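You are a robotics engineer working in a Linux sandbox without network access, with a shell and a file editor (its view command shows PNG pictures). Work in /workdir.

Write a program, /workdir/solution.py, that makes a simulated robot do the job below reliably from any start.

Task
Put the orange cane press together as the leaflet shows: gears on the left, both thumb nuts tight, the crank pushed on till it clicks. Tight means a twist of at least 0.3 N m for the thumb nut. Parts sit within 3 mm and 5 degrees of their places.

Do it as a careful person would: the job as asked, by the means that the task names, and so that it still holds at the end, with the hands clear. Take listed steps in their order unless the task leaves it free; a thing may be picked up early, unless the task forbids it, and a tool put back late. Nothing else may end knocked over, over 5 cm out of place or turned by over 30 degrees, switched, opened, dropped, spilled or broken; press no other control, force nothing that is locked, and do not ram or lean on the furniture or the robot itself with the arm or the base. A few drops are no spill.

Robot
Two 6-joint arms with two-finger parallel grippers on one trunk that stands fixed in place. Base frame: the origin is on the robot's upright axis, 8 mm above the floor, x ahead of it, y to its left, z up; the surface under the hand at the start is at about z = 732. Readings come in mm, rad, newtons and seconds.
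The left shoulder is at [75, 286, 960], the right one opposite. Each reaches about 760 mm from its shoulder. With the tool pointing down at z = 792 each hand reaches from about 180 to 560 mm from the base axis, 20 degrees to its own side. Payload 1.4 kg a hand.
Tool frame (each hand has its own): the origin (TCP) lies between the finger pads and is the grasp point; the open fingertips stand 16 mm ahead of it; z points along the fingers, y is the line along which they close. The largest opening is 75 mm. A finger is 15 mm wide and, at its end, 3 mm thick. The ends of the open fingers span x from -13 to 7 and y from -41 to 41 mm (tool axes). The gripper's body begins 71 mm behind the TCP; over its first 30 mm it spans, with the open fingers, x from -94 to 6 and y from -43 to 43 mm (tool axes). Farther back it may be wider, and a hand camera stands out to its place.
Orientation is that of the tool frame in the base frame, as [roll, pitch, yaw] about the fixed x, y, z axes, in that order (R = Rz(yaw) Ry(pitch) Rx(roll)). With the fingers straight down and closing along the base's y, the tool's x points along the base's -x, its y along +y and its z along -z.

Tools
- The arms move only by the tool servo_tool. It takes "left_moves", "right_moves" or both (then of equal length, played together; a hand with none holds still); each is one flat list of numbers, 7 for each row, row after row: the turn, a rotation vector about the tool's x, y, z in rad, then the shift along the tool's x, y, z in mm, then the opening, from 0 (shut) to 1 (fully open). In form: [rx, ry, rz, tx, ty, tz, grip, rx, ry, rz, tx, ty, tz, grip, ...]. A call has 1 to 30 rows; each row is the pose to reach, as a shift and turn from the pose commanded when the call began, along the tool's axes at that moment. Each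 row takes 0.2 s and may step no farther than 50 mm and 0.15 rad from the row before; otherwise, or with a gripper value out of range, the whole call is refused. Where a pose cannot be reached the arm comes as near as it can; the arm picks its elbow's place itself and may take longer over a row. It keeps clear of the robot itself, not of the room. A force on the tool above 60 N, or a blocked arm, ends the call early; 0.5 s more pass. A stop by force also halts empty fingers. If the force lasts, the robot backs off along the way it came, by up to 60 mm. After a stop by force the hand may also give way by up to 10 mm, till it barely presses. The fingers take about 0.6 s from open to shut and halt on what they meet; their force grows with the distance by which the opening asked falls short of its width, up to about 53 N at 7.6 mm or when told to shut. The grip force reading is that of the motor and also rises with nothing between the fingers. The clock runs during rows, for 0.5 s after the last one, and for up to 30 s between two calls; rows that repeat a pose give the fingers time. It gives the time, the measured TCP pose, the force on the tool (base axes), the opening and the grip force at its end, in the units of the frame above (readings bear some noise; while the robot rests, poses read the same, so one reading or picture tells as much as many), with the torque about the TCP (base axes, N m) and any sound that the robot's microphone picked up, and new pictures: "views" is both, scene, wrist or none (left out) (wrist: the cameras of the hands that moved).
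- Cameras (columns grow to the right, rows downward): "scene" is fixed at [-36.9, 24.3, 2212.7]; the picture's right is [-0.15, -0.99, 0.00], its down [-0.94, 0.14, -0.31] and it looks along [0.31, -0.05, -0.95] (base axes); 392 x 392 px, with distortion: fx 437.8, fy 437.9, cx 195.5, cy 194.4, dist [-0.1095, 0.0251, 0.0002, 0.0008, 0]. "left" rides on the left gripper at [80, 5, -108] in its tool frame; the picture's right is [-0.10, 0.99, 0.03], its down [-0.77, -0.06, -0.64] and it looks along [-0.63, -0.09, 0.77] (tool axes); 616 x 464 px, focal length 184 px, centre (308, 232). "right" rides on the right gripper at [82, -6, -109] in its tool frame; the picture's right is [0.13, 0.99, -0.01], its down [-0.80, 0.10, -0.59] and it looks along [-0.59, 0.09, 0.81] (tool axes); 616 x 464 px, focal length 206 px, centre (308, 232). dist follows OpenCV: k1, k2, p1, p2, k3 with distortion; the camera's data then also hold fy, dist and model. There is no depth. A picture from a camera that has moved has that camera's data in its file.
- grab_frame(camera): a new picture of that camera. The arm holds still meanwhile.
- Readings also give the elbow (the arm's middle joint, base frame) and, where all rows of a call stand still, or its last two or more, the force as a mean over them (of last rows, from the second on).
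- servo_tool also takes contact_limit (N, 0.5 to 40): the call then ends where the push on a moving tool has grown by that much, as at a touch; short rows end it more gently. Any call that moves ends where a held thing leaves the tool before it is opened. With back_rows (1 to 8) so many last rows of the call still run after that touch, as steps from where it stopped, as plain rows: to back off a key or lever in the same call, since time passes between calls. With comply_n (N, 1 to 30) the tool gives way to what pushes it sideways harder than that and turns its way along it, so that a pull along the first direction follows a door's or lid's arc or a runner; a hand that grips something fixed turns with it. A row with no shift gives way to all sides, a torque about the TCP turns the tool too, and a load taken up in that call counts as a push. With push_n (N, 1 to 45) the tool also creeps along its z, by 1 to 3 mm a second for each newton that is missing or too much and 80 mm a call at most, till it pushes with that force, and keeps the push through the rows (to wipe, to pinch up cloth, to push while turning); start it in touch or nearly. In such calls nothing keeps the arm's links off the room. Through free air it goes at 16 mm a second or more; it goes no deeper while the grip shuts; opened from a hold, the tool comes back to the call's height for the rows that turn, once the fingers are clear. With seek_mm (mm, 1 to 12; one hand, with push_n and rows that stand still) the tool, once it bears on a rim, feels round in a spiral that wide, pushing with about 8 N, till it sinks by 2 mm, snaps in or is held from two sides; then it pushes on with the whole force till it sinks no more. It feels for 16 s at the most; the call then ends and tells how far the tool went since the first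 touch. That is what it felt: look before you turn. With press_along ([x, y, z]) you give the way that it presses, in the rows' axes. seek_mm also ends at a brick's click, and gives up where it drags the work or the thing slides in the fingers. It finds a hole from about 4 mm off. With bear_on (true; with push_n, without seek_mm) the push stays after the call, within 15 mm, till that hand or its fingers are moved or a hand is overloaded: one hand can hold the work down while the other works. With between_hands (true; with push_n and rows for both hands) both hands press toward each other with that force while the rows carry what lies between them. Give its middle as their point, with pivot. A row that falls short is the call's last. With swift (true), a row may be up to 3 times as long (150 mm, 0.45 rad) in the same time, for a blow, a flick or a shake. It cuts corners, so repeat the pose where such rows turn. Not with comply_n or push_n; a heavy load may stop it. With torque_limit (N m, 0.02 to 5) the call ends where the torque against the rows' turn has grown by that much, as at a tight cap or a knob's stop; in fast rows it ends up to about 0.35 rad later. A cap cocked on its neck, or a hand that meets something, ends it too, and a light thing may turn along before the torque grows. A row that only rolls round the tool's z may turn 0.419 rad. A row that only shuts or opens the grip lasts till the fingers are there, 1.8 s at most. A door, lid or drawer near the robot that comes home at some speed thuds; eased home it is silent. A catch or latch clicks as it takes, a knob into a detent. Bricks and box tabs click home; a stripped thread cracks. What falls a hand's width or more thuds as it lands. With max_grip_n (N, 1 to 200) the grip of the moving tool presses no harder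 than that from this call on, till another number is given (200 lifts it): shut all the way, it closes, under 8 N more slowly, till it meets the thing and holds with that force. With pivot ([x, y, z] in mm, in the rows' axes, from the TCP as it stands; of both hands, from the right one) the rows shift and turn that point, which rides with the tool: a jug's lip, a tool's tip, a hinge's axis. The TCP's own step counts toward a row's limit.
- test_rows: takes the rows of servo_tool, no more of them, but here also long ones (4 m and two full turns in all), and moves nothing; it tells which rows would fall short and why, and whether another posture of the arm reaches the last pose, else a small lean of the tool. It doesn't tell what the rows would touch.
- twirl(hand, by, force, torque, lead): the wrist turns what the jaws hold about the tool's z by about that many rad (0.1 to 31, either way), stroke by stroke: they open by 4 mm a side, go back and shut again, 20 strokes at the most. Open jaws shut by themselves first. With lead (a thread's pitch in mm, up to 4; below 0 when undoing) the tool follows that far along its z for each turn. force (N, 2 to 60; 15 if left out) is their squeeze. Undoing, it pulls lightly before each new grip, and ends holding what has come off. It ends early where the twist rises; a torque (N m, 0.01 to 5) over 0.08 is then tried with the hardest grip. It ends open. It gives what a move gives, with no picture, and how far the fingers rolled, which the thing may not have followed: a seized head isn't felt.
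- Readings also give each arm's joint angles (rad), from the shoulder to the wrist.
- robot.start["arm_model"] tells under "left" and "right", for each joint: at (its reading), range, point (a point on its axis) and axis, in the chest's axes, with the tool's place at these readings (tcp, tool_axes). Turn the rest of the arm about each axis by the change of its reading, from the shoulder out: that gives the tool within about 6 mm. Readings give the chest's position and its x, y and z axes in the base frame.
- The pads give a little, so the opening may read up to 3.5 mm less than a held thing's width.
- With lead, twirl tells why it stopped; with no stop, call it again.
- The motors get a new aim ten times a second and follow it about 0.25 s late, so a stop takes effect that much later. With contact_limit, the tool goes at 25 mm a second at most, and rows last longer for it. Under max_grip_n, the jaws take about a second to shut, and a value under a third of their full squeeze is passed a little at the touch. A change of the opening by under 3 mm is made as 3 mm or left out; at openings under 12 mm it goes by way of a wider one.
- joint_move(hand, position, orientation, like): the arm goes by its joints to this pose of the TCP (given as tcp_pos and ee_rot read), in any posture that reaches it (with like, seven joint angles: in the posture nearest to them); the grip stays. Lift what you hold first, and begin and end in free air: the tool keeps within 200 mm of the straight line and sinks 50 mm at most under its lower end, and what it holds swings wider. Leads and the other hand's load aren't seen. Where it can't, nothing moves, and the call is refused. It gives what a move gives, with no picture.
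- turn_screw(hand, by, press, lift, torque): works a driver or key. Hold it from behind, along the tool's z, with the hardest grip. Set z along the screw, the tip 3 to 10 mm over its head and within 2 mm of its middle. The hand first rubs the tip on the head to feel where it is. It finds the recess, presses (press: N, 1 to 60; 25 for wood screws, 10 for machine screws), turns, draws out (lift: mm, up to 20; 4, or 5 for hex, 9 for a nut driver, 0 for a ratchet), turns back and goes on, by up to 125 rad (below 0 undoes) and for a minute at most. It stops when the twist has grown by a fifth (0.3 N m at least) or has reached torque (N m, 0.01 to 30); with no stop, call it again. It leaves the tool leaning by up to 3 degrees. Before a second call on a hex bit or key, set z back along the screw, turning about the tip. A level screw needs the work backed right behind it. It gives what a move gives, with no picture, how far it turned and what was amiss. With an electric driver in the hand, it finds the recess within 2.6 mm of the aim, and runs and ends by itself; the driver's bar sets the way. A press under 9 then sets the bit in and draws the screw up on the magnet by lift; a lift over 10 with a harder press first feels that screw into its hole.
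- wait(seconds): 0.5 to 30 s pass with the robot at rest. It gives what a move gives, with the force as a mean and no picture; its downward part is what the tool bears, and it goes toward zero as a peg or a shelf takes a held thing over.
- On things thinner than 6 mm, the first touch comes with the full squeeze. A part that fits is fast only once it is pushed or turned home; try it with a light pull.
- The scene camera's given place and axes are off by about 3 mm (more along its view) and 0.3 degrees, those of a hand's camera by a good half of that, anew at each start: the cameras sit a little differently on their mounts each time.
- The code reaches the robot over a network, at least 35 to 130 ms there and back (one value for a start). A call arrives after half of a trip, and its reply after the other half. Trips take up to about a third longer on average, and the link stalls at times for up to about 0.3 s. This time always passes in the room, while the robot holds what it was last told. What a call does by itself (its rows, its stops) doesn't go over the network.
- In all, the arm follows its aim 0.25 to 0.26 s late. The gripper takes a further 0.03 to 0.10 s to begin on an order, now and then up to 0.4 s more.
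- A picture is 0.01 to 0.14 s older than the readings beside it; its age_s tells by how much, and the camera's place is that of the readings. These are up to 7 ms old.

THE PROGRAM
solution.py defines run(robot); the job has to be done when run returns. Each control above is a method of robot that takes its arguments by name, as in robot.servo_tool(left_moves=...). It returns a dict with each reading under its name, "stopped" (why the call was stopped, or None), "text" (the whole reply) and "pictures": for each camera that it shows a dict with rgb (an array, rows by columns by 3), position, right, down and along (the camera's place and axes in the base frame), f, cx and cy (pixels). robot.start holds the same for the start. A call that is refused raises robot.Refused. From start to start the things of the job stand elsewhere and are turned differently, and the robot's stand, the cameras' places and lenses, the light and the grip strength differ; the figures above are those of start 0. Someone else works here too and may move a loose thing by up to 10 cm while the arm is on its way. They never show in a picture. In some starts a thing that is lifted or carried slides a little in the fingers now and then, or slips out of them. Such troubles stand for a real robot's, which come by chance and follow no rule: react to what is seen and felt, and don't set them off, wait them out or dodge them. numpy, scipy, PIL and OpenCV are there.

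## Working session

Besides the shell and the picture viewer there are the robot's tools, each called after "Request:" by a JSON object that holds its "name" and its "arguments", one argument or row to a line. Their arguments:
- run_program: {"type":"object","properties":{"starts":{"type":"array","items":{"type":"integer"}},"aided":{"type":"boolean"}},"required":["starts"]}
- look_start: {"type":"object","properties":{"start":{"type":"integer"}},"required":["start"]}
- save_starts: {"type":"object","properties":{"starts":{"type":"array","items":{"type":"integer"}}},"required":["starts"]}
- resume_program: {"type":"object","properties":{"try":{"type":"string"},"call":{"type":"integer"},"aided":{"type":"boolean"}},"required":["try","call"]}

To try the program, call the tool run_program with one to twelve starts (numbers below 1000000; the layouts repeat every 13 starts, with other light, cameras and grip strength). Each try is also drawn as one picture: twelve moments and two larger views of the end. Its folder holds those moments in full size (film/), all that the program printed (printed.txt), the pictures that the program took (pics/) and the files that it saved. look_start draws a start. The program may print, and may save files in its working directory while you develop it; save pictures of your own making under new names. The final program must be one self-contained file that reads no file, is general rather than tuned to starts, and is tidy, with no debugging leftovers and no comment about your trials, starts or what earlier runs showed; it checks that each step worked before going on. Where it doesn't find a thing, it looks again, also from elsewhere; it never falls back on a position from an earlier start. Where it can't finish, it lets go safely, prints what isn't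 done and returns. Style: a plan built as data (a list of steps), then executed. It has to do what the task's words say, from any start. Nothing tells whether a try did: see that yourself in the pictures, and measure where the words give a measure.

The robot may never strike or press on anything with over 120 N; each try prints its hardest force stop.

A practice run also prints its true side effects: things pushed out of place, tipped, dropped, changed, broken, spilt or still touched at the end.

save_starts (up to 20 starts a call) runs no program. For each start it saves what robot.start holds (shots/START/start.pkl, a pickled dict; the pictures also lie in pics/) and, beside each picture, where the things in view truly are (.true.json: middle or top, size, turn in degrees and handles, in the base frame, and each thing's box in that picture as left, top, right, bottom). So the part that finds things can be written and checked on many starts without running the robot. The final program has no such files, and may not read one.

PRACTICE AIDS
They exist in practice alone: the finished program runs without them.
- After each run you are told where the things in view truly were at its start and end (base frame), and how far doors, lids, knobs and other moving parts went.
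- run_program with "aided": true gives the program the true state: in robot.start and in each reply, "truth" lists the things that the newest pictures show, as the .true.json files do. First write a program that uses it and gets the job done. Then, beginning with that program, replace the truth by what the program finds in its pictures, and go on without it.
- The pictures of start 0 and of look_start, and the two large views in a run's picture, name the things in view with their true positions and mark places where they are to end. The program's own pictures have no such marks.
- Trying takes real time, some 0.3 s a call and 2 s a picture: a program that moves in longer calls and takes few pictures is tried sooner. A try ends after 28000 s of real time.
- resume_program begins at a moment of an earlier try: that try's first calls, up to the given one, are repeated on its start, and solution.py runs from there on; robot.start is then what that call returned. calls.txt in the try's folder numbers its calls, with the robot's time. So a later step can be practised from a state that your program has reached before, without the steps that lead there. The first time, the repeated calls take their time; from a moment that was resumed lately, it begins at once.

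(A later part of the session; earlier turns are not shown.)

```bash
cd /workdir; cat src/p7_*.py src/p8_*.py
```

```text
# ------------------------------------------------------------------------------- moving a hand

FULL_OPENING = 75
LIGHT_TOUCH = 11
MOST_BEND = 0.475
LEVERS = np.array([450, 450, 350, 250, 200, 130])
STIFFNESS = 1000 * np.array([80, 80, 80, 10, 10, 10])
ROWS_LATE = np.array([0.3, 0.3, 0.3, 1, 1, 1])
USUAL_DRAG = DEG * np.array([[-0.45, -1.25, -0.9, -0.72, -0.6, -0.6], [0.36, 1.15, 1.1, 0.65, 0.52, 0.52]])
JOINT_SETS = np.array(list(itertools.product((0.0, 1.0), repeat=6)))[1:]


class Setback(Exception):
    """Something did not go as meant; the step goes on from how things are now."""


def tolerance(x, y, z, degrees):
    return np.r_[x, y, z, np.ones(3) * degrees * DEG]


def paced(waypoints, mm):
    """Rows along joint waypoints that start and end gently, about `mm` apart."""
    q = np.array(waypoints)
    along = np.r_[0, np.cumsum(norm(np.diff(q, axis=0) * LEVERS))]
    at = along[-1] * (1 - np.cos(np.linspace(0, math.pi, math.ceil(along[-1] / mm) + 2)[1:])) / 2
    return np.stack([np.interp(at, along, joint) for joint in q.T], 1)


def subdivided(side, q, longest):
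    """The rows after the first, cut up where they are more than so many plain rows long, and the pieces of each."""
    T = forward(side, q)
    steps = difference(T[1:], T[:-1])
    pieces = 1 + (np.maximum(norm(steps[:, :3]) / 45, norm(steps[:, 3:]) / 0.14) / longest).astype(int)
    return np.vstack([np.linspace(a, b, n + 1)[1:] for a, b, n in zip(q, q[1:], pieces)]), pieces


class Hand(Arm):
    """Drives an arm. A joint stirs only once its aim leads by its drag (backwards, forwards).

    That drag and the `weight` of the load, which hangs at `load_point` in the tool frame, are learnt.
    """

    def __init__(self, robot, side, belief):
        super().__init__(side, belief, robot.start, robot.start["pictures"][side])
        self.robot, self.aim, self.opening = robot, self.q, self.width
        self.drag, self.clicks = USUAL_DRAG.copy(), 0
        self.bear(0.0)

    def bear(self, weight, point=(0, 0, 0)):
        self.weight, self.weight_variance, self.load_point = weight, (0.5 * weight)**2, shift(*point)

    def picture(self):
        return self.robot.grab_frame(camera=self.side)["pictures"][self.side]

    def rest_here(self):
        """Sets the aim to where the arm is, so that it is known again."""
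        self.aim = self.q
        T = forward(self.side, self.q)
        with contextlib.suppress(self.robot.Refused):
            self.take(self.robot.joint_move(hand=self.side, position=origin(T).tolist(),
                                            orientation=Rotation.from_matrix(T[:3, :3]).as_euler("xyz").tolist()))

    def play(self, aims, openings=None, **limits):
        """Plays rows of joint aims and openings in mm. Tells whether they ran through without meeting a limit."""
        aims = np.clip(aims, np.maximum(JOINT_LOW, (-9, -9, STRETCHED + 0.03, -9, -9, -9)), JOINT_HIGH)
        aims, pieces = subdivided(self.side, np.vstack([self.aim, aims]), 1 if limits else 3)
        openings = np.repeat(np.clip(self.opening if openings is None else openings, 0 * pieces, FULL_OPENING), pieces)
        for first in range(0, len(aims), 30):
            chunk, grip = aims[first:first + 30], openings[first:first + 30]
            rows = untwist(inv(forward(self.side, self.aim)) @ forward(self.side, chunk))
            moves = np.c_[rows[:, 3:], rows[:, :3], grip / FULL_OPENING].ravel().tolist()
            reply = self.robot.servo_tool(**{self.side + "_moves": moves}, **(limits or {"swift": True}))
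            self.take(reply)
            self.aim, self.opening = chunk[-1], grip[-1]
            self.clicks += bool(re.search("heard.*(snap|click)", reply["text"]))
            if reply["stopped"] or "out of reach" in reply["text"]:
                self.rest_here()
                if limits:
                    return False
                raise Setback(f"the {self.side} arm stopped short: {reply['stopped'] or 'out of reach'}")
        return True

    def bend(self, q, force, point):
        """The lead of the aims at which a point that rides with the tool exerts a force."""
        return force @ jacobian(self.side, q, point)[:3] / STIFFNESS

    def band(self, q):
        """The leads between which the joints stick. Their drag grows as the arm reaches out."""
        growth = 1 + np.array([0, 0.5, 0.3, 0.45, 0, 0]) * (gravity_load(q)[1] - 0.95)
        return self.drag * growth + self.bend(q, self.weight * Z, self.load_point)

    def lead(self, q, direction=0.0):
        """How far the aims should lead for joints that move this way (-1 to 1)."""
        back, forth = self.band(q)
        return (back + forth) / 2 + 0.46 * (forth - back) * direction

    def grip(self, opening):
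        self.play([self.q + self.lead(self.q)] * 3, opening)

    def release(self, spare):
        """Opens the fingers by that much, and takes the aims back just as the load goes."""
        laden = self.q + self.lead(self.q)
        self.bear(0.0)
        self.play([laden] + [self.q + self.lead(self.q)] * 3, self.width + spare)

    def aims(self, path):
        steps = np.diff([self.q, *path, path[-1]], axis=0)
        leads = [self.lead(q, np.tanh(step / (0.005 * DEG))) for q, step in zip(path, steps)]
        return path + leads + ROWS_LATE * np.vstack([(steps[:-2] + steps[1:-1]) / 2, np.zeros(6)])

    def glide(self, waypoints, mm=35, opening=None):
        self.play(self.aims(paced([self.q, *waypoints], mm)), opening)

    def weigh(self, before):
        """Learns the weight of the load from how the joints trail after a move through free air."""
        moved = np.abs(self.q - before) > DEG
        surplus = (self.aim - self.q - self.lead(self.q, 1.08 * np.sign(self.q - before)))[moved]
        slope = self.bend(self.q, Z, self.load_point)[moved]
        self.weight_variance /= 1 + self.weight_variance * slope @ slope / (0.3 * DEG)**2
        self.weight += self.weight_variance * slope @ surplus / (0.3 * DEG)**2

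    def line(self, *poses):
        """Joint waypoints for straight ways between tool poses."""
        return list(self.joints(np.vstack([between(A, B, 8) for A, B in zip(poses, poses[1:])])))

    def slide(self, *poses, mm=12):
        self.glide(self.line(self.pose(), *poses), mm)

    def feel(self, poses):
        """Follows tool poses row by row, but stops at a light touch."""
        return self.play(self.aims(self.joints(np.array(poses))), contact_limit=LIGHT_TOUCH)

    def rub(self, poses, press, **limits):
        """Follows tool poses while the fingertips press down."""
        path = self.joints(np.vstack([poses, poses[-1:]]))
        return self.play(self.aims(path) + [self.bend(q, -press * Z, shift(z=PAD)) for q in path], **limits)

    def push(self, force, point):
        """Exerts a force, and no torque, at a point that rides with the tool."""
        way = np.linalg.solve(jacobian(self.side, self.q, point), np.r_[force, 0, 0, 0])
        bend = self.bend(self.q, force, point)
        self.play([self.q + self.lead(self.q, np.tanh(600 * way)) + bend / max(1, np.abs(bend).max() / MOST_BEND)] * 3)

    def arc(self, direction, point):
        """The one of the two shoulder joints that moves a point most nearly this way, as joint turns and way for each mm."""
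        motion = jacobian(self.side, self.q, point)[:3, :2].T
        joint = np.abs(unit(motion) @ direction).argmax()
        return np.eye(6)[joint] / (motion[joint] @ direction), motion[joint] / (motion[joint] @ direction)

    def swing(self, turns):
        """Turns joints slowly while the others stick, which is the truest move the arm can make."""
        return self.play(self.aims(np.linspace(self.q, self.q + turns, 9)[1:]), contact_limit=LIGHT_TOUCH)

    def pulse(self, turns):
        """Turns some joints a little by a short push past their drag."""
        q, direction = self.q, np.sign(turns)
        which, yielding = ((direction > 0).astype(int), np.arange(6)), np.array([0.6, 1.3, 1.2, 0.8, 0.5, 0.5])
        push = q + np.where(direction, self.band(q)[which] + turns / yielding, self.lead(q))
        self.play([push, push, q + turns + self.lead(q)])
        gone = (self.q - q) * direction
        missing = (np.abs(turns) - gone) / yielding * np.where(gone > 0.04 * DEG, 0.6, 1.0)
        self.drag[which] += direction * np.clip(missing, -0.4 * DEG, 0.3 * DEG)

    def settle(self, goal, within, point=np.eye(4), axes=np.eye(4), tries=8):
        """Brings a frame that rides with the tool to a goal, within a tolerance along the given axes."""
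        weigh = np.kron(np.eye(2), inv(axes[:3, :3])) / within[:, None]
        for left in range(tries, -1, -1):
            error = weigh @ difference(goal, self.pose() @ point)
            if np.abs(error).max() < 1 or not left:
                return np.abs(error).max()
            J = weigh @ jacobian(self.side, self.q, point)
            used = J.T * JOINT_SETS[:, :, None]
            turns = np.linalg.solve(used @ used.swapaxes(1, 2) + spread(0.15 * norm(J.T)), used @ error[:, None])[..., 0]
            scatter = JOINT_SETS * norm(J.T) * np.hypot(DEG * np.array([0.05, 0.08, 0.08, 0.06, 0.05, 0.05]), 0.15 * turns)
            self.pulse(np.clip(turns[np.hypot(norm(turns @ J.T - error), norm(scatter)).argmin()], -2 * DEG, 2 * DEG))
# ------------------------------------------------------------------------------------- planning

FAR = 25
HAND_OVER_COST = 4.0
STROKE_STEP = 7.5 * DEG
PARKED = (-70, 290, 1040, 15)


def stance(side, inwards, radius, height, tilt):
    """Joint angles for a tool place that is given round the arm's own base, in degrees and mm."""
    azimuth = SIDES[side] * inwards * DEG
    x, y, _ = arm_base(side) + radius * turn("z", azimuth)[:3, 0]
    return inverse(side, tool_pose((x, y, height), azimuth, tilt * DEG))


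def gap(a, A, b, B):
    """The clearance between two shapes at their poses, up to FAR."""
    least = FAR
    for shape, other, T in ((a, b, inv(B) @ A), (b, a, inv(A) @ B)):
        points = apply(T, shape.skin)
        points = points[((points > other.low - FAR) & (points < other.high + FAR)).all(1)]
        if len(points):
            least = min(least, other.distance(points).min())
    return least


def cheapest(costs, toll, patience=40, best=np.inf):
    """The least sum of cost and toll below `best`, and its index. Tolls are never negative and dear to work out."""
    choice = None
    for flat in np.argsort(costs, axis=None)[:patience]:
        index = np.unravel_index(flat, costs.shape)
        if costs[index] >= best:
            break
        total = costs[index] + toll(*index)
        if total < best:
            best, choice = total, index
    return best, choice


def raised(T, way):
    return shift(*np.moveaxis(way, -1, 0)) @ T


def way_out(tool, length=60):
    """The way by which a tool leaves a thing on the table: half upwards, half backwards."""
    return length * unit(Z - tool[..., :3, 2])


class Room:
    """What an arm has to keep clear of while the other one is parked."""

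    def __init__(self, world, hand, ignored=None):
        self.hand, self.floor, self.tolls = hand, origin(world.table.pose())[2], {}
        self.load = [(thing.kind.bulk, inv(hand.pose()) @ world.body(thing)) for thing in world.things if thing.carrier is hand]
        self.obstacles = [(SHELF, np.eye(4))] + [(thing.kind.bulk, world.body(thing)) for thing in world.things
                                                 if thing.carrier is not hand and thing is not ignored]
        self.obstacles += [body for arm in world.arms if arm is not hand for body in arm.bodies(stance(arm.side, *PARKED), FULL_OPENING)]
        corners = [apply(T, shape.corners) for shape, T in self.obstacles]
        self.low, self.high = np.array([c.min(0) for c in corners]), np.array([c.max(0) for c in corners])

    def clearance(self, bodies):
        """The least gap between these bodies and any obstacle, and their height over the table."""
        least, lowest = FAR, np.inf
        for shape, T in bodies:
            corners = apply(T, shape.corners)
            lowest = min(lowest, corners[:, 2].min())
            for i in np.flatnonzero(((corners.max(0) > self.low - FAR) & (corners.min(0) < self.high + FAR)).all(1)):
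                if least > 0:
                    least = min(least, gap(shape, T, *self.obstacles[i]))
        return least, lowest - self.floor

    def strain(self, tools, ways):
        """The cost of standing at these tool poses and at the ends of their ways; infinite out of reach."""
        hand, ways = self.hand, np.broadcast_to(ways, origin(tools).shape)
        cost = np.full(tools.shape[:-2], np.inf)
        lens = origin(tools @ hand.bracket.value)
        able = (tools[..., 2, 2] < -0.3) & (lens[..., 2] > self.floor + 22) & (norm(origin(tools) - arm_base(hand.side)) < 770)
        if able.any():
            spare = np.minimum(*(leeway(hand.joints(T, 1)) for T in (tools[able], raised(tools[able], ways[able]))))
            cost[able] = np.where(spare > 0.035, 0.06 / spare, np.inf) + 14 * (1 + tools[able][:, 2, 2])**2
        return cost

    def crowding(self, tool, way, opening):
        """The cost of how close the arm comes to things on a straight way; infinite if it touches."""
        key = np.r_[tool[:3, :3].ravel() * 50, origin(tool), way, opening].round().astype(int).tobytes()
        if key not in self.tolls:
            least = FAR
            for q in self.hand.joints(raised(tool, way * np.linspace(0, 1, 2 + int(norm(way) / 25))[:, None])):
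                if least > 1:
                    clear, height = self.clearance(self.hand.bodies(q, opening))
                    least = min(least, clear, 4 * height)
            self.tolls[key] = 8 / min(least, 12) - 8 / 12 if least > 1 else np.inf
        return self.tolls[key]

    def freedom(self, q, opening):
        tool = self.hand.pose(q)
        clear, height = self.clearance(self.hand.bodies(q, opening) + [(shape, tool @ T) for shape, T in self.load])
        return min(clear, height / 3)

    def escapes(self, q):
        """Postures above or behind q, for a route to pass."""
        T = forward(self.hand.side, q)
        near = [q] + [inverse(self.hand.side, raised(T, way)) for way in (50 * Z, 110 * Z, -60 * T[:3, 2], -130 * T[:3, 2])]
        found = np.array([p - (0, lift, 0, 0, 0, 0) for p in near for lift in (0, 0.12, 0.3, 0.55)])[1:]
        return found[leeway(found) > 0.02]

    def route(self, goal, opening):
        """Joint waypoints from where the arm is to the goal, clear of everything."""
        ends = np.array([self.hand.q, goal])
        nodes = np.vstack([ends, *map(self.escapes, ends)])
        at_ends = np.array([self.freedom(q, opening) for q in ends])

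        def passable(q):
            allowed = (np.minimum(at_ends - 1.5, 0.7 * at_ends) + 0.1 * norm((q - ends) * LEVERS)).min()
            return self.freedom(q, opening) > min(allowed, FAR - 3)

        nodes = nodes[[passable(q) for q in nodes]]
        lengths = norm((nodes[:, None] - nodes) * LEVERS) + 20
        tested = set()
        while True:
            total, before = dijkstra(lengths, indices=1, return_predecessors=True)
            if np.isinf(total[0]):
                raise Setback("there is no clear way for the arm")
            way = [0]
            while way[-1] != 1:
                a, b = way[-1], before[way[-1]]
                if (a, b) not in tested and not all(map(passable, np.linspace(nodes[a], nodes[b], 2 + int(lengths[a, b] / 22))[1:-1])):
                    lengths[a, b] = lengths[b, a] = np.inf
                    break
                tested.add((a, b))
                way.append(b)
            else:
                return nodes[way[1:]]


def best_stroke(world, seat, nut):
    """The hand and its tool poses, in the frame of a nut's seat, for the easiest clockwise stroke about the stud."""
    holds = world.sized(np.array([T for T, _, _ in grips((0, 0, 13), ALONG_Y, NUT_WIDTH)]))
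    tools = turn("z", -STROKE_STEP * np.arange(72)) @ holds[:, None]
    rooms = [Room(world, hand, nut) for hand in world.arms]
    strains = np.array([room.strain(seat @ tools, 14 * Z) for room in rooms])
    counts = np.arange(5, 26, 4)
    costs = np.array([[strains[..., first:first + count].mean(-1) + 60 / count for first in range(48)] for count in counts])

    def toll(length, first, h, hold):
        return max(rooms[h].crowding(seat @ tool, 0 * Z, NUT_WIDTH + 16) for tool in tools[hold, first:first + counts[length]:2]) / 2

    _, choice = cheapest(costs, toll, 1500)
    if choice is None:
        raise Setback("the nut cannot be turned")
    length, first, h, hold = choice
    return world.arms[h], tools[hold, first:first + counts[length]]


def best_pull(world, thing):
    """The hand, the tool pose with its shut fingertips on the thing, and the way by which to drag the thing nearer."""
    body, shape = world.body(thing), thing.kind.shape
    rooms = [Room(world, hand, thing) for hand in world.arms]
    middle = apply(body, [shape.centre])[0]
    points = apply(body, shape.faces[0][shape.faces[1] @ body[2, :3] > 0.7])
    which, tilt, roll = grid(np.arange(len(points)), np.arange(20, 70, 8) * DEG, np.arange(-90, 91, 45) * DEG)
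    tools, ways, costs = [], [], []
    for room in rooms:
        bearing = math.atan2(*(middle - arm_base(room.hand.side))[1::-1])
        aside, length = grid(np.arange(-60, 61, 15) * DEG, (40, 60, 80))
        pulls = -length[:, None] * turn("z", bearing + aside)[:, :3, 0]
        clear = [min(room.clearance([(thing.kind.bulk, raised(body, pull * part))])[0] for part in (0.5, 1)) for pull in pulls]
        gains = length * np.cos(aside) + 3 * np.array(clear)
        tools.append(tool_pose(points[which].T, bearing, tilt, roll) @ shift(z=-2 * PAD))
        ways.append(pulls[gains.argmax()])
        costs.append(room.strain(tools[-1], 40 * Z) + 6 * (norm(points[which] - middle) / shape.radius)**2 - gains.max() / 20)

    def toll(h, i):
        if gap(gripper_shape(0), raised(tools[h][i], 7 * Z), shape, body) < 2:
            return np.inf
        return rooms[h].crowding(tools[h][i], ways[h], 0)

    _, choice = cheapest(np.array(costs), toll, 600)
    if choice is None:
        raise Setback(f"the {thing.kind.name} is out of reach")
    return world.arms[choice[0]], tools[choice[0]][choice[1]], ways[choice[0]]


class Planner:
    """Chooses hands, grips and, where need be, places to set a thing down on its way to a step's seat."""

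    def __init__(self, world, step):
        self.world, self.step = world, step
        poses, widths, self.grip_costs = map(np.array, zip(*step.kind.grips))
        self.grips, self.widths = world.sized(poses), widths * world.scale
        self.seat_costs = None

    def seats(self):
        """Poses at which the thing may be let go, the ways out from them, and what each costs."""
        step, frame = self.step, self.world.frame.pose()
        ways = (step.entry + step.hover - step.drops)[:, None] * self.world.scale * (frame[:3, :3] @ step.direction)
        return frame @ self.world.sized(step.releases), ways, step.drops / 20

    def best_seat(self, room, grip, width):
        poses, ways, costs = self.seats()
        tools = poses @ grip
        cost, choice = cheapest(costs + room.strain(tools, ways), lambda i: room.crowding(tools[i], ways[i], width + 6))
        return cost, choice

    def spots(self, thing):
        """Poses on bare table in front of the robot, and what each costs."""
        world, kind = self.world, thing.kind
        bare = world.table_top & (world.trust == 1)
        for other in world.things:
            if other is not thing:
                plan = (apply(world.body(other), other.kind.bulk.corners)[:, 1::-1] - (AREA_Y[0, 0], AREA_X[0, 0])) / CELL
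                cv2.fillConvexPoly(bare, cv2.convexHull(plan.round().astype(np.int32)), 0)
        spare = depth_in(bare) - kind.shape.radius
        costs = np.where((spare > 8) & (AREA_X > 270) & (AREA_X < 620) & (np.abs(AREA_Y) < 450), 25 / np.clip(spare, 1, 70), np.inf)
        costs += np.hypot(AREA_X - 380, AREA_Y / 2) / 400
        rests = kind.falls if kind in (GREEN, BLUE) else kind.rests
        yaws = turn("z", np.arange(0, 2 * math.pi, 30 * DEG))
        poses, prices = [], []
        while np.isfinite(costs.min()) and len(poses) < 30 * len(rests):
            i = np.unravel_index(costs.argmin(), costs.shape)
            for rest in map(world.sized, rests):
                middle = apply(rest, [kind.shape.centre])[0]
                poses.append(world.table.pose() @ shift(AREA_X[i], AREA_Y[i]) @ yaws @ shift(*-middle[:2]) @ rest)
                prices.append([costs[i]] * len(yaws))
            costs[around(shift(AREA_X[i], AREA_Y[i]), 60)] = np.inf
        return np.reshape(poses, (-1, 4, 4)), np.ravel(prices)

    def prospects(self, thing):
        """What it will cost to finish from each hand's grips, and from each spot on the table by each of them."""
        rooms = [Room(self.world, hand, thing) for hand in self.world.arms]
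        if self.seat_costs is None:
            self.seat_costs = np.array([[self.best_seat(room, *grip)[0] for grip in zip(self.grips, self.widths)] for room in rooms])
        spots, prices = self.spots(thing)
        tools = spots[:, None] @ self.grips
        strains = np.array([room.strain(tools, 45 * Z) for room in rooms])
        held = self.seat_costs
        for _ in range(3):
            lying = (prices + HAND_OVER_COST)[:, None] + strains + (self.grip_costs + held)[:, None]
            held = np.minimum(self.seat_costs, (strains + lying.min((0, 2))[:, None]).min(1, initial=np.inf))
        return held, spots, lying

    def cheapest_pick(self, costs, pose, rooms, patience):
        tools = pose @ self.grips
        return cheapest(costs, lambda h, g: rooms[h].crowding(tools[g], way_out(tools[g]), self.opening(g)), patience)

    def opening(self, grip):
        return min(self.widths[grip] + 18, FULL_OPENING)

    def best_grip(self, thing, favourite=None):
        """The hand and the number of the grip by which to pick the thing up, or None."""
        rooms = [Room(self.world, hand) for hand in self.world.arms]
        tools = thing.pose() @ self.grips
        ways = way_out(tools)
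        costs = self.prospects(thing)[0] + self.grip_costs + [room.strain(tools, ways) + (room.hand is not favourite) / 2 for room in rooms]
        cost, choice = self.cheapest_pick(costs, thing.pose(), rooms, 300)
        self.cost = cost
        return None if choice is None else (self.world.arms[choice[0]], choice[1])

    def best_place(self, thing, may_fit=True):
        """Where the hand that holds the thing should put it: the number of a release, or else a pose on the table."""
        hand, grip = thing.carrier, inv(thing.place.value)
        room = Room(self.world, hand)
        seat_cost, seat = self.best_seat(room, grip, hand.width) if may_fit else (np.inf, None)
        _, spots, lying = self.prospects(thing)
        tools = spots @ grip
        rooms, hoped = [Room(self.world, arm, thing) for arm in self.world.arms], np.minimum(lying.min((0, 2)), 99)

        def toll(i):
            crowding = room.crowding(tools[i], way_out(tools[i]), hand.width + 18)
            return crowding if np.isinf(crowding) else crowding + min(self.cheapest_pick(lying[:, i], spots[i], rooms, 12)[0], 99) - hoped[i]

        _, choice = cheapest(hoped + room.strain(tools, 45 * Z), toll, 150, seat_cost - 2)
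        if seat is None and choice is None:
            raise Setback(f"there is no place to put the {thing.kind.name}")
        return (seat[0], None) if choice is None else (None, spots[choice])
```

```bash
cd /workdir; cat src/p1_*.py src/p4_*.py
```

```text
"""Puts the cane press together with two soft arms.

Every thing is a small solid model. One Kalman filter fits these models to the edges in the
pictures and so learns where the things are and how far the arms' readings are off. A planner
picks hand and grip for each part, and the steps of PLAN (at the end) are carried out and checked.
Lengths are in mm and angles in rad. Poses are 4 x 4 matrices, single or stacked.
"""
import contextlib
import functools
import itertools
import math
import re
from dataclasses import dataclass

import cv2
import numpy as np
from scipy.sparse.csgraph import dijkstra
from scipy.spatial import ConvexHull
from scipy.spatial.transform import Rotation

cv2.setNumThreads(1)

# ------------------------------------------------------------------------------------- geometry

DEG = math.pi / 180
X, Y, Z = np.eye(3)


def norm(v):
    return np.linalg.norm(v, axis=-1)


def unit(v):
    return v / np.maximum(norm(v), 1e-9)[..., None]


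def shift(x=0.0, y=0.0, z=0.0):
    """The pose that shifts by x, y and z."""
    p = np.stack(np.broadcast_arrays(x, y, z), -1)
    T = np.zeros(p.shape[:-1] + (4, 4)) + np.eye(4)
    T[..., :3, 3] = p
    return T


def turn(axis, angle):
    """The pose that turns about the axis "x", "y" or "z"."""
    i, j = {"x": (1, 2), "y": (2, 0), "z": (0, 1)}[axis]
    T = np.zeros(np.shape(angle) + (4, 4)) + np.eye(4)
    T[..., i, i] = T[..., j, j] = np.cos(angle)
    T[..., j, i] = np.sin(angle)
    T[..., i, j] = -T[..., j, i]
    return T


def twist(v):
    """The pose with the shift v[:3] and the rotation vector v[3:]."""
    v = np.asarray(v, float)
    T = shift(v[..., 0], v[..., 1], v[..., 2])
    T[..., :3, :3] = Rotation.from_rotvec(v[..., 3:]).as_matrix()
    return T


def scaling(s):
    return np.diag([s, s, s, 1.0])


def untwist(T):
    return np.concatenate([T[..., :3, 3], Rotation.from_matrix(T[..., :3, :3]).as_rotvec()], -1)


def inv(T):
    return np.linalg.inv(T)


def apply(T, points):
    return np.asarray(points) @ np.swapaxes(T[..., :3, :3], -1, -2) + T[..., None, :3, 3]


def origin(T):
    return T[..., :3, 3]


def heading(T):
    return math.atan2(T[1, 0], T[0, 0])


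def difference(A, B):
    """Shift and rotation vector, in base axes, that lead from pose B to pose A."""
    spin = Rotation.from_matrix(A[..., :3, :3] @ np.swapaxes(B[..., :3, :3], -1, -2)).as_rotvec()
    return np.concatenate([origin(A) - origin(B), spin], -1)


def displaced(T, v):
    """Pose T, shifted by v[:3] and turned about its own origin by v[3:], in base axes."""
    return shift(*origin(T)) @ twist(v) @ shift(*-origin(T)) @ T


def between(A, B, mm, rad=0.08):
    """Poses on the straight way from A (left out) to B, with steps no longer than given."""
    d = difference(B, A)
    n = max(1, math.ceil(norm(d[:3]) / mm), math.ceil(norm(d[3:]) / rad))
    return np.array([displaced(A, d * k / n) for k in range(1, n + 1)])


def grid(*axes):
    """All combinations of the values, one array for each axis."""
    return [a.ravel() for a in np.meshgrid(*axes, indexing="ij")]


# ----------------------------------------------------------------------------------- kinematics

SIDES = {"left": -1, "right": 1}
JOINT_LOW = np.array([-2.58, -1.535, 0.035, -1.535, 0.035, -2.059])
JOINT_HIGH = np.array([3.01, 2.059, 3.054, 1.535, 3.106, 2.059])
UPPER_ARM, FOREARM, ELBOW_OFFSET, WRIST, HAND, HAND_OFFSET = 264, 245, 60, 74, 166.3, 44
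STRETCHED = math.atan2(ELBOW_OFFSET, FOREARM)
FLANGE_TO_TOOL = shift(HAND, 0, -HAND_OFFSET) @ turn("y", math.pi / 2)
POINTING_DOWN = turn("y", math.pi)


def arm_base(side):
    return np.array([60.0, -300.0 * SIDES[side], 960.0])


def links(side, q):
    """Frames of shoulder, elbow, both wrist joints and tool at the joint angles q."""
    s = SIDES[side]
    q = np.moveaxis(q, -1, 0)
    shoulder = shift(*arm_base(side)) @ turn("z", s * q[0]) @ shift(20) @ turn("y", q[1])
    elbow = shoulder @ shift(z=UPPER_ARM) @ turn("y", q[2] - math.pi / 2)
    pitch = elbow @ shift(FOREARM, 0, ELBOW_OFFSET) @ turn("y", q[3])
    yaw = pitch @ shift(WRIST) @ turn("z", s * (math.pi / 2 - q[4]))
    return shoulder, elbow, pitch, yaw, yaw @ turn("x", s * q[5]) @ FLANGE_TO_TOOL


def forward(side, q):
    return links(side, q)[-1]


def inverse(side, T):
    """Joint angles for the tool pose T; out of reach, the elbow's angle lies below its range."""
    s = SIDES[side]
    w = origin(T) - HAND_OFFSET * T[..., :3, 0] - HAND * T[..., :3, 2] - arm_base(side)
    swing = np.arctan2(w[..., 1], w[..., 0])
    R = turn("z", -swing) @ T
    yaw = np.arcsin(np.clip(R[..., 1, 2], -1, 1))
    pitch = np.arctan2(-R[..., 2, 2], R[..., 0, 2])
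    out = np.hypot(w[..., 0], w[..., 1]) - 20 - WRIST * np.cos(pitch)
    up = w[..., 2] + WRIST * np.sin(pitch)
    fore = math.hypot(FOREARM, ELBOW_OFFSET)
    c = (out**2 + up**2 - UPPER_ARM**2 - fore**2) / (2 * UPPER_ARM * fore)
    bend = np.arccos(np.clip(c, -1, 1))
    q1 = np.arctan2(out, up) - np.arctan2(fore * np.sin(bend), UPPER_ARM + fore * np.cos(bend))
    q2 = np.where(c < 1, bend + STRETCHED, 1 - c)
    M = turn("z", -yaw) @ turn("y", -pitch) @ R @ turn("y", -math.pi / 2)
    roll = np.arctan2(M[..., 2, 1], M[..., 1, 1])
    return np.stack([s * swing, q1, q2, pitch - q1 - q2 + math.pi / 2, math.pi / 2 - s * yaw, s * roll], -1)


def leeway(q):
    """How far the joints are from their stops, or the arm from being stretched out."""
    return np.minimum(np.minimum(q - JOINT_LOW, JOINT_HIGH - q).min(-1), (q[..., 2] - STRETCHED) / 4)


def jacobian(side, q, point=np.eye(4)):
    """Motion of a frame that rides with the tool (mm and rad, base axes) for each joint's turn."""
    T = forward(side, q + 1e-5 * np.eye(7, 6)) @ point
    return difference(T[:6], T[6]).T / 1e-5


def tool_pose(point, azimuth, tilt, roll=0.0):
    """The tool at a point, leaning from straight down by tilt towards the azimuth."""
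    return shift(*point) @ turn("z", azimuth) @ turn("y", -tilt) @ POINTING_DOWN @ turn("z", roll)
# ----------------------------------------------------------------------------- kinds of things

PAD = 8
LEANS = np.arange(-55, 56, 5) * DEG
ALL_ROUND = np.r_[LEANS, np.arange(60, 301, 15) * DEG]


def grips(point, closing, width, leans=LEANS, cost=0.0, half=(0, 0, 0)):
    """(tool pose, width, cost) for each lean about the y of `closing`, with the camera on either side.

    The middle of the pads lies at the point, or by `half` out from it towards the hand.
    """
    poses = closing @ turn("y", leans) @ POINTING_DOWN
    poses = shift(*(point - poses[:, :3, 2] * half).T) @ poses @ shift(z=-PAD)
    return [(T @ turn("z", flip), width, cost) for T in poses for flip in (0, math.pi)]


ALONG_Y, ALONG_X = np.eye(4), turn("z", math.pi / 2)


@dataclass(eq=False)
class Kind:
    """`bulk` is the shape to keep clear of and `period` the range of turns on the table that look different.

    `rests` are the usual ways to lie there, `falls` the others.
    """
    name: str
    shape: Shape
    grips: list = ()
    bulk: Shape = None
    period: float = math.pi
    rests: tuple = (np.eye(4),)
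    falls: tuple = ()
    scaled: bool = True
    weight: float = 0.2
    balance: tuple = (0, 0, 10)

    def __post_init__(self):
        self.bulk = self.bulk or self.shape


def bearing_kind(name, colour, weight, height, cradle_up, cradle_down):
    middle = np.array([0, 0, height / 2])
    holds = (grips(middle, ALONG_Y, 25, ALL_ROUND, 0.3, (10, 0, max(height / 2 - 10.5, 2.5)))
             + grips(middle, ALONG_Y, 25, ALL_ROUND, 0.0, (5, 0, max(height / 2 - 16, 0.5)))
             + grips(middle, ALONG_X, 40, ALL_ROUND, 2.0, (0, 0, max(height / 2 - 14, 1.5))))
    falls = [shift(z=12.5) @ turn("x", side * math.pi / 2) @ shift(*-middle) for side in (1, -1)]
    falls += [shift(z=20) @ turn("y", side * math.pi / 2) @ shift(*-middle) for side in (1, -1)]
    falls += [shift(z=height) @ turn("y", math.pi)] * (cradle_up != cradle_down)
    return Kind(name, bearing_shape(colour, height, cradle_up, cradle_down), holds,
                dark_shape(6, box(20, 12.5, (0, height))), falls=tuple(falls), weight=weight)


def roller_kind(colour, end):
    holds = [grip for roll in LEANS[2::3] for y, cost in ((-14, 0.8), (6, 0.0), (24, 0.5))
             for grip in grips((0, y, 0), turn("y", roll) @ ALONG_X, 44, LEANS[1::2], cost)]
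    bulk = dark_shape(8, *(lathe([(a, r), (b, r)], "y", sides=8) for a, b, r in ((-44, 44, 23), (-end, 75, 6.5), (74, 87, 27))))
    return Kind(colour + " gear roller", Shape(roller_solids(colour, end), 3), holds, bulk, 2 * math.pi,
                (shift(z=REST_AXIS),), (shift(z=23.5),), weight=4.8, balance=(0, 6, 0))


def pan_kind():
    holds = [grip for side in (-1, 1) for along in (-15, 0, 15) for grip in
             grips((side * 54, along, 16.5), ALONG_X, 2, cost=abs(along) / 40) + grips((along, side * 46, 16.5), ALONG_Y, 2, cost=abs(along) / 40)]
    return Kind("juice pan", pan_shape(), holds, weight=1.6)


def plate_kind():
    holds = [grip for y in (-13, 0, 13) for grip in grips((0, y, 19.5), ALONG_X, 14, cost=abs(y) / 8)]
    return Kind("top plate", plate_shape(), holds + grips((0, 0, 20.5), ALONG_Y, 43, cost=1.0), weight=2.0)


def nut_kind():
    holds = [grip for yaw in np.arange(0, math.pi, 15 * DEG) for grip in grips((0, 0, 11.5), turn("z", yaw), NUT_WIDTH, LEANS[1::2])]
    return Kind("thumb nut", nut_shape(), holds, period=0.0)


def crank_kind():
    holds = [grip for z, cost in ((-23, 0.0), (-30, 0.8), (-45, 2.5)) for grip in grips((0, -24, z), ALONG_Y, 8, np.arange(0, 360, 7.5) * DEG, cost)]
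    rests = tuple(shift(z=12) @ turn("y", side * math.pi / 2) for side in (1, -1))
    return Kind("crank", crank_shape(), holds, None, 2 * math.pi, rests, weight=1.5, balance=(0, -28, -36))


FRAME = Kind("frame", frame_shape())
LEAFLET = Kind("leaflet", Shape([("print", prism([(-95, 0), (53, 265), (96, 0)], "y", (-210, 210)))], 8), scaled=False)
REST = Kind("roller rest", Shape(rest_solids(), 3), scaled=False)
GREEN, BLUE = roller_kind("green", GREEN_END), roller_kind("blue", BLUE_END)
PAN, PLATE, NUT, CRANK = pan_kind(), plate_kind(), nut_kind(), crank_kind()
BRASS = bearing_kind("brass bearing", "yellow", 1.0, BRASS_HEIGHT, 1, 0)
WHITE = bearing_kind("white bearing", "white", 0.5, WHITE_HEIGHT, 1, 1)
BLACK = bearing_kind("black bearing", "dark", 0.4, BLACK_HEIGHT, 0, 1)
ON_THE_TABLE = (NUT, NUT, PLATE, GREEN, BLUE, PAN, BLACK, BLACK, CRANK, BRASS, BRASS, WHITE, WHITE)
```

```bash
cd /workdir; cat src/p5_*.py src/p6_*.py
```

```text
# ----------------------------------------------------------------------------------- the filter

class Unknown:
    """A vector or a pose that the filter estimates."""

    def __init__(self, value):
        self.value = np.array(value, float)
        self.size = 6 if self.value.ndim == 2 else len(self.value)

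    def changed(self, by):
        return self.value @ twist(by) if self.value.ndim == 2 else self.value + by


def spread(*sigmas):
    return np.diag(np.square(np.hstack(sigmas), dtype=float))


def twist_spread(mm, rad, about=np.eye(4)):
    """Covariance of a twist whose standard deviations are given in the frame `about`."""
    R = about[:3, :3]
    carry = np.block([[R, np.cross(origin(about), R.T).T], [np.zeros((3, 3)), R]])
    return carry @ spread(np.ones(3) * mm, np.ones(3) * rad) @ carry.T


class Filter:
    """A Kalman filter over a changing set of unknowns."""

    def __init__(self):
        self.owners = []
        self.covariance = np.zeros((0, 0))

    def rows(self, unknown):
        return np.array([owner is unknown for owner in self.owners])

    def add(self, value, covariance, like=None, likeness=0.0):
        """A new unknown; with `like`, it is that share of another one plus noise of the covariance."""
        unknown = Unknown(value)
        grow = np.eye(len(self.owners) + unknown.size, len(self.owners))
        if like is not None:
            grow[len(self.owners):, self.rows(like)] = likeness * np.eye(unknown.size)
        self.covariance = grow @ self.covariance @ grow.T
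        self.owners += [unknown] * unknown.size
        self.loosen(unknown, covariance)
        return unknown

    def remove(self, unknown):
        kept = ~self.rows(unknown)
        self.covariance = self.covariance[np.ix_(kept, kept)]
        self.owners = [owner for owner in self.owners if owner is not unknown]

    def loosen(self, unknown, covariance):
        rows = self.rows(unknown)
        self.covariance[np.ix_(rows, rows)] += covariance

    def reset(self, unknown, value, covariance):
        rows = self.rows(unknown)
        unknown.value = value
        self.covariance[rows] = self.covariance[:, rows] = 0
        self.loosen(unknown, covariance)

    def slope(self, measure, unknowns):
        """How a measure changes with all that is estimated, given the unknowns it depends on."""
        level = measure()
        slope = np.zeros((len(level), len(self.owners)))
        for unknown in set(unknowns):
            value = unknown.value
            for column, step in zip(np.flatnonzero(self.rows(unknown)), 1e-5 * np.eye(unknown.size)):
                unknown.value = unknown.changed(step)
                slope[:, column] = (measure() - level) / 1e-5
                unknown.value = value
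        return slope

    def learn(self, slope, prior, change, posterior):
        """Takes in that a measure with this prior covariance was found changed, with that posterior."""
        gain = self.covariance @ slope.T @ inv(prior)
        self.covariance -= gain @ (prior - posterior) @ gain.T
        self.covariance = (self.covariance + self.covariance.T) / 2
        for unknown in set(self.owners):
            unknown.value = unknown.changed((gain @ change)[self.rows(unknown)])


class Thing:
    """A thing on its carrier: the table, the frame or a hand."""

    def __init__(self, kind, carrier, place):
        self.kind, self.carrier, self.place = kind, carrier, place
        self.fitted = False

    def pose(self):
        return self.carrier.pose() @ self.place.value

    def unknowns(self):
        return self.carrier.unknowns() + [self.place]


class Table:
    def __init__(self, belief):
        self.height = belief.add([738.0], spread(10))

    def pose(self):
        return shift(z=self.height.value[0])

    def unknowns(self):
        return [self.height]


def camera_pose(picture):
    T = shift(*picture["position"])
    u, _, vt = np.linalg.svd(np.array([picture["right"], picture["down"], picture["along"]]).T)
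    T[:3, :3] = u @ vt
    return T


def gravity_load(q):
    """The joints' loads by the arm's own weight, in proportion."""
    slope = q[..., 1] + q[..., 2] - math.pi / 2
    wrist = 1.25 * np.cos(slope + q[..., 3]) * (0.074 + 0.06 * np.sin(q[..., 4]))
    elbow = wrist + 0.55 * np.cos(slope) + 0.135 * np.sin(slope)
    return np.stack(np.broadcast_arrays(0, elbow + 1.05 * np.sin(q[..., 1]), elbow, wrist, 0, 0), -1)


class Arm:
    """Where an arm truly is, given its readings: the joints are off, sag, and the tool sits askew.

    What that leaves unexplained is `stray`; it holds near the pose of the last picture and fades with the way.
    """
    STRAY = twist_spread(1.0, 0.3 * DEG)

    def __init__(self, side, belief, reading, picture):
        self.side, self.belief = side, belief
        self.take(reading)
        self.offsets = belief.add(np.zeros(6), spread([0.025] * 6))
        self.sag = belief.add(np.zeros(6), spread(0, 0.015, 0.015, 0.03, 0, 0))
        self.skew = belief.add(np.eye(4), twist_spread(2, 0.035))
        self.lens = lens = inv(forward(side, self.q)) @ camera_pose(picture)
        self.bracket = belief.add(lens, twist_spread(1.3, 0.2 * DEG))
        self.stray, self.stray_q, self.old_strays = belief.add(np.zeros(6), self.STRAY), self.q, []
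        stalk_end = apply(lens, box(5, 5, (-18, -8)))
        self.camera_shape = dark_shape(8, apply(lens, box(13, 13, (-24, 1))), np.vstack([stalk_end, box((-20, -15), 5, (-123, -112))]))

    def take(self, reading):
        T = shift(*reading[self.side + "_tcp_pos"])
        T[:3, :3] = Rotation.from_euler("xyz", reading[self.side + "_ee_rot"]).as_matrix()
        self.q = inverse(self.side, T)
        self.width = reading[self.side + "_gripper_width"]
        self.force = np.array(reading[self.side + "_wrist_force"])
        self.moment = np.array(reading[self.side + "_moment"])

    def likeness(self, q):
        return np.exp(-norm((q - self.stray_q) * (1, 1, 1, 0.5, 0.5, 0.3)) / 0.5)

    def true_joints(self, q):
        return q + self.offsets.value + self.sag.value * gravity_load(q)

    def tool_error(self, q):
        return self.skew.value @ twist(self.likeness(q)[..., None] * self.stray.value)

    def pose(self, q=None):
        q = self.q if q is None else q
        return forward(self.side, self.true_joints(q)) @ self.tool_error(q)

    def joints(self, T, rounds=3):
        """The readings at which the tool truly has the pose T."""
        q = inverse(self.side, T)
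        for _ in range(rounds):
            q = inverse(self.side, T @ inv(self.tool_error(q))) + q - self.true_joints(q)
        return q

    def unknowns(self):
        return [self.offsets, self.sag, self.skew, self.stray]

    def bodies(self, q, width):
        tool = self.pose(q)
        return [(gripper_shape(round(width)), tool), (self.camera_shape, tool),
                *zip(LINK_SHAPES, links(self.side, self.true_joints(q)))]

    def forget_views(self):
        while self.old_strays:
            self.belief.remove(self.old_strays.pop())

    def view(self, picture, other):
        """The view of a picture that this hand's camera has just taken."""
        self.q = inverse(self.side, camera_pose(picture) @ inv(self.lens))
        self.old_strays.append(self.stray)
        q, width, q_other, width_other = self.q, self.width, other.q, other.width
        likeness = min(self.likeness(q), 0.97)
        stray = self.belief.add(likeness * self.stray.value, (1 - likeness**2) * self.STRAY, self.stray, likeness)
        self.stray, self.stray_q = stray, q

        def tool():
            return forward(self.side, self.true_joints(q)) @ self.skew.value @ twist(stray.value)

        def blockers():
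            others = [(shape, T, 8) for shape, T in other.bodies(q_other, width_other)]
            return [(gripper_shape(round(width)), tool(), 1.5), (SHELF, np.eye(4), 5)] + others

        return View(picture, lambda: tool() @ self.bracket.value, self.unknowns() + [self.bracket], blockers)
# ------------------------------------------------------------------------------------ the world

UNSEEN, LIKELY, SURE = -1.0, 0.36, 0.55
CELL = 4
AREA_X, AREA_Y = np.meshgrid(np.arange(120, 1040, CELL), np.arange(-700, 700, CELL), indexing="ij")
TABLE_MIDDLE = dark_shape(50, box((260, 760), 480, (-1, 0)))


def depth_in(region):
    """How far each cell lies inside the region."""
    return CELL * cv2.distanceTransform(region.astype(np.uint8), cv2.DIST_L2, 5)


def around(T, radius):
    return np.hypot(AREA_X - T[0, 3], AREA_Y - T[1, 3]) < radius


def stencil(points):
    """A filter that answers where the plan of these points is filled and its surroundings are not."""
    half = int(np.abs(points[:, :2]).max() / CELL) + 7
    cells = np.round(points[:, 1::-1] / CELL).astype(np.int32) + half
    filled = np.zeros((2 * half + 1,) * 2)
    filled[cells[:, 1], cells[:, 0]] = 1
    around = np.abs(depth_in(1 - cv2.fillConvexPoly(0 * filled, cv2.convexHull(cells), 1)) - 14) < 7
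    return filled / filled.sum() - 0.8 * around / around.sum()


class World:
    """All that is known of the table, the things on it and the arms."""

    def __init__(self, belief, arms, scene_picture):
        self.belief, self.arms = belief, arms
        self.table = Table(belief)
        self.size = belief.add([1.0], spread(0.04))
        self.scene_camera = belief.add(camera_pose(scene_picture), twist_spread((2.5, 2.5, 5), 0.3 * DEG))
        self.things, self.frame = [], None
        self.table_top, self.trust = np.ones(AREA_X.shape, np.uint8), np.ones(AREA_X.shape)

    @property
    def scale(self):
        return self.size.value[0]

    def sized(self, T, power=1):
        """A pose of the design at the size of this press."""
        return scaling(self.scale**power) @ T @ scaling(self.scale**-power)

    def resize(self, kind):
        return scaling(self.scale if kind.scaled else 1)

    def body(self, thing):
        return thing.pose() @ self.resize(thing.kind)

    def scene_view(self, picture):
        stances = [(arm, arm.q, arm.width) for arm in self.arms]

        def blockers():
            return [(SHELF, np.eye(4), 5)] + [(shape, T, 10) for arm, q, width in stances for shape, T in arm.bodies(q, width)]

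        return self.coloured(View(picture, lambda: self.scene_camera.value, [self.scene_camera], blockers))

    def hand_view(self, arm, picture):
        return self.coloured(arm.view(picture, next(other for other in self.arms if other is not arm)))

    def coloured(self, view):
        view.learn_colours(view.cover([(TABLE_MIDDLE, self.table.pose())]) & self.open_pixels(view))
        return view

    def open_pixels(self, view):
        """The pixels that neither the robot nor a known thing fills."""
        bodies = [body[:2] for body in view.blockers()] + [(thing.kind.bulk, self.body(thing)) for thing in self.things]
        return 1 - cv2.dilate(view.cover(bodies), np.ones((3, 3)))

    def blockers(self, view, subject):
        return view.blockers() + [(thing.kind.shape, self.body(thing), 0.3) for thing in self.things if thing is not subject]

    def observe(self, view, thing, least=LIKELY):
        """Fits a thing to a view and gives the fit's rating. Learns from the fit if it is at least that good."""
        def in_camera():
            return inv(view.pose()) @ thing.pose()

        shape, C, resize = thing.kind.shape, in_camera(), scaling(self.scale)
        bodies = [(blocker, inv(view.pose()) @ T, margin) for blocker, T, margin in self.blockers(view, thing)]
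        outline = Outline(view, shape, C @ resize, bodies, 250)
        if outline.share(C @ resize) < 0.12:
            return UNSEEN
        slope = self.belief.slope(lambda: np.r_[untwist(inv(C) @ in_camera()), math.log(self.scale)],
                                  view.unknowns + thing.unknowns() + [self.size])
        prior = slope @ self.belief.covariance @ slope.T + spread([0.1 + 0.15 / outline.pixels_per_mm] * 3,
                                                                  [0.15 / shape.radius] * 3, 0.3 / shape.radius / outline.pixels_per_mm)
        rough = search(lambda v, mm: outline.rate(C @ twist(v) @ resize, blur_for(mm * outline.pixels_per_mm)),
                       prior[:6, :6], shape.radius)
        edges = Outline(view, shape, C @ twist(rough) @ resize, bodies, 900).edges * np.array([self.scale] * 2 + [1] * 3)[:, None]
        if len(edges) < 12:
            return UNSEEN
        change, posterior = fit_edges(view, edges, C, np.r_[rough, 0], prior)
        fitted = C @ twist(change[:6]) @ scaling(self.scale * (1 + change[6]))
        outline = Outline(view, shape, fitted, bodies, 400)
        if change @ inv(prior) @ change > 60 or not outline.share(fitted):
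            return 0.0
        rating = outline.verdict(fitted)
        if rating >= least:
            self.belief.learn(slope, prior, change, posterior)
        return rating

    def top_view(self, views, masks, colour, height):
        """How much the views agree that the colour is there, for each cell at a height over the table."""
        cells = np.dstack([AREA_X, AREA_Y, np.full(AREA_X.shape, height)])
        total, count = 0.0, 0.3
        for view, mask in zip(views, masks):
            points = apply(inv(view.pose()) @ self.table.pose(), cells)
            uv = view.project(points)
            seen = sample(mask, uv) * (points[..., 2] > 50)
            total += seen * (1 - view.colour("table", uv) if colour == "other" else 1 + view.colour(colour, uv)) / 2
            count += seen
        return total / count

    def find_table_top(self, views):
        """The table top is the largest patch of its grey with the gaps closed; the leaflet hides a corner."""
        grey = self.top_view(views, [self.open_pixels(view) for view in views], "table", 0) > 0.45
        grey = cv2.morphologyEx(grey.astype(np.uint8), cv2.MORPH_OPEN, np.ones((7, 7)))
        _, patches, sizes, _ = cv2.connectedComponentsWithStats(grey)
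        largest = (patches == 1 + sizes[1:, cv2.CC_STAT_AREA].argmax()).astype(np.uint8)
        hull = cv2.fillConvexPoly(0 * largest, cv2.convexHull(cv2.findNonZero(largest)), 1)
        self.table_top = (depth_in(depth_in(1 - largest) < 150) > 160) & hull
        self.discover(views, LEAFLET, (depth_in(1 - self.table_top) > 40) & (AREA_X > origin(self.frame.pose())[0]))

    def likely_places(self, views, masks, kind, region, rests):
        """(merit, pose) pairs at which the plan of a thing matches the top views, best first."""
        found = []
        for rest in map(self.sized, rests):
            shape, T = kind.shape, rest @ self.resize(kind)
            points, _, colours = shape.faces
            layers = [("other", shape.skin)] + [(name, points[colours == name]) for name in np.setdiff1d(colours, PLAIN)]
            layers = [(name, apply(T, points)[apply(T, points)[:, 2] < 60]) for name, points in layers]
            tops = [self.top_view(views, masks, name, points[:, 2].mean()) for name, points in layers]
            for yaw in np.arange(0, max(kind.period, 0.1), 15 * DEG) - kind.period / 2:
                merit = region * np.mean([cv2.filter2D(top, -1, stencil(apply(turn("z", yaw), points)))
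                                          for top, (_, points) in zip(tops, layers)], 0)
                for _ in range(3):
                    i = np.unravel_index(merit.argmax(), merit.shape)
                    found.append((merit[i], shift(AREA_X[i], AREA_Y[i]) @ turn("z", yaw) @ rest))
                    merit[around(shift(AREA_X[i], AREA_Y[i]), 30)] = 0
        found.sort(key=lambda pair: -pair[0])
        return [pair for pair in found[:24] if pair[0] > max(0.6 * found[0][0], 0.05)]

    def rater(self, views, masks, kind, T):
        """A function that rates twists of the pose T, about the table's axes, in all views."""
        shape, resize, seen = kind.shape, self.resize(kind), []
        for view, mask in zip(views, masks):
            to_camera = inv(view.pose()) @ self.table.pose()
            middle = apply(to_camera @ T, [shape.centre])
            if middle[0, 2] > 50 and (shape.radius > 150 or view.contains(view.project(middle))[0]):
                outline = Outline(view, shape, to_camera @ T @ resize, (), 100, mask)
                seen.append((outline, to_camera @ shift(*origin(T)), min(1, 2 * outline.pixels_per_mm)))
        rest = shift(*-origin(T)) @ T @ resize
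        whole = 0.3 + sum(weight * (0.25 + 0.75 * outline.share(C @ rest)) for outline, C, weight in seen)

        def rate(twists, mm):
            return sum((weight * outline.rate(C @ twist(twists) @ rest, blur_for(mm * outline.pixels_per_mm))
                        for outline, C, weight in seen), np.zeros(len(twists))) / whole

        return rate

    def best_place(self, views, kind, region, rests):
        """The rating and the pose of what looks most like a thing of this kind that isn't known yet."""
        masks = [self.open_pixels(view) for view in views]
        slack = 3 + 0.04 * kind.shape.radius
        best, place = -1, None
        for merit, T in self.likely_places(views, masks, kind, region, rests):
            T = displaced(T, search(self.rater(views, masks, kind, T), spread(slack, slack, 0, 0, 0, 0.1), kind.shape.radius, 60))
            rating = merit / 2 + self.rater(views, masks, kind, T)(np.zeros((1, 6)), 0)[0]
            if rating > best:
                best, place = rating, T
        return best, place

    def discover(self, views, kind, region, rests=None):
        rating, place = self.best_place(views, kind, region, rests or kind.rests)
        if rating <= 0.2:
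            return None
        self.things.append(Thing(kind, self.table, self.belief.add(place, self.lying(place))))
        return self.things[-1]

    def locate(self, view, thing, places, covariance):
        """Fits a thing to the view at each of these places and keeps the best one; the first is favoured."""
        def tried(place, least=np.inf):
            self.belief.reset(thing.place, place, covariance(place))
            return self.observe(view, thing, least)

        ratings = [tried(place) + 0.06 * (k == 0) for k, place in enumerate(places)]
        return tried(places[np.argmax(ratings) if max(ratings) >= LIKELY else 0], LIKELY)

    def confirm(self, view, thing):
        """Looks for a thing at its place and, if in doubt, around it. Gives the rating of the better find."""
        kind, old = thing.kind, thing.place.value
        self.belief.loosen(thing.place, self.lying(old, 3, 0.08))
        rating = self.observe(view, thing, SURE)
        if rating >= SURE:
            return rating
        self.things.remove(thing)
        places = [self.best_place([view], kind, around(old, 130), [rest])[1] for rest in kind.rests + kind.falls]
        self.things.append(thing)
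        return self.locate(view, thing, [old] + [place for place in places if place is not None], self.lying)

    def loose_things(self):
        return [thing for thing in self.things if thing.kind.grips and thing.carrier is self.table]

    def forget(self, thing):
        self.things.remove(thing)
        self.belief.remove(thing.place)

    def hand_over(self, thing, carrier, place, covariance):
        thing.carrier = carrier
        self.belief.reset(thing.place, place, covariance)

    def find(self, kind):
        return [thing for thing in self.things if thing.kind is kind]

    def find_rest(self, views):
        """The rollers hide most of their rest, so it is looked for beside each of them."""
        masks = [self.open_pixels(view) for view in views]
        places = [roller.place.value @ shift(side * REST_SPACING, 0, -roller.place.value[2, 3])
                  for roller in self.find(GREEN) + self.find(BLUE) for side in (-1, 1)]
        if places:
            place = max(places, key=lambda T: self.rater(views, masks, REST, T)(np.zeros((1, 6)), 8)[0])
            self.things.append(Thing(REST, self.table, self.belief.add(place, self.lying(place))))

    @staticmethod
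    def lying(T, mm=5.0, rad=0.12):
        """Covariance of a thing that lies on the table at about the pose T."""
        return twist_spread((mm, mm, 0.2 + 0.04 * T[2, 3]), (0.003, 0.003, rad), inv(T) @ shift(*origin(T)))
```

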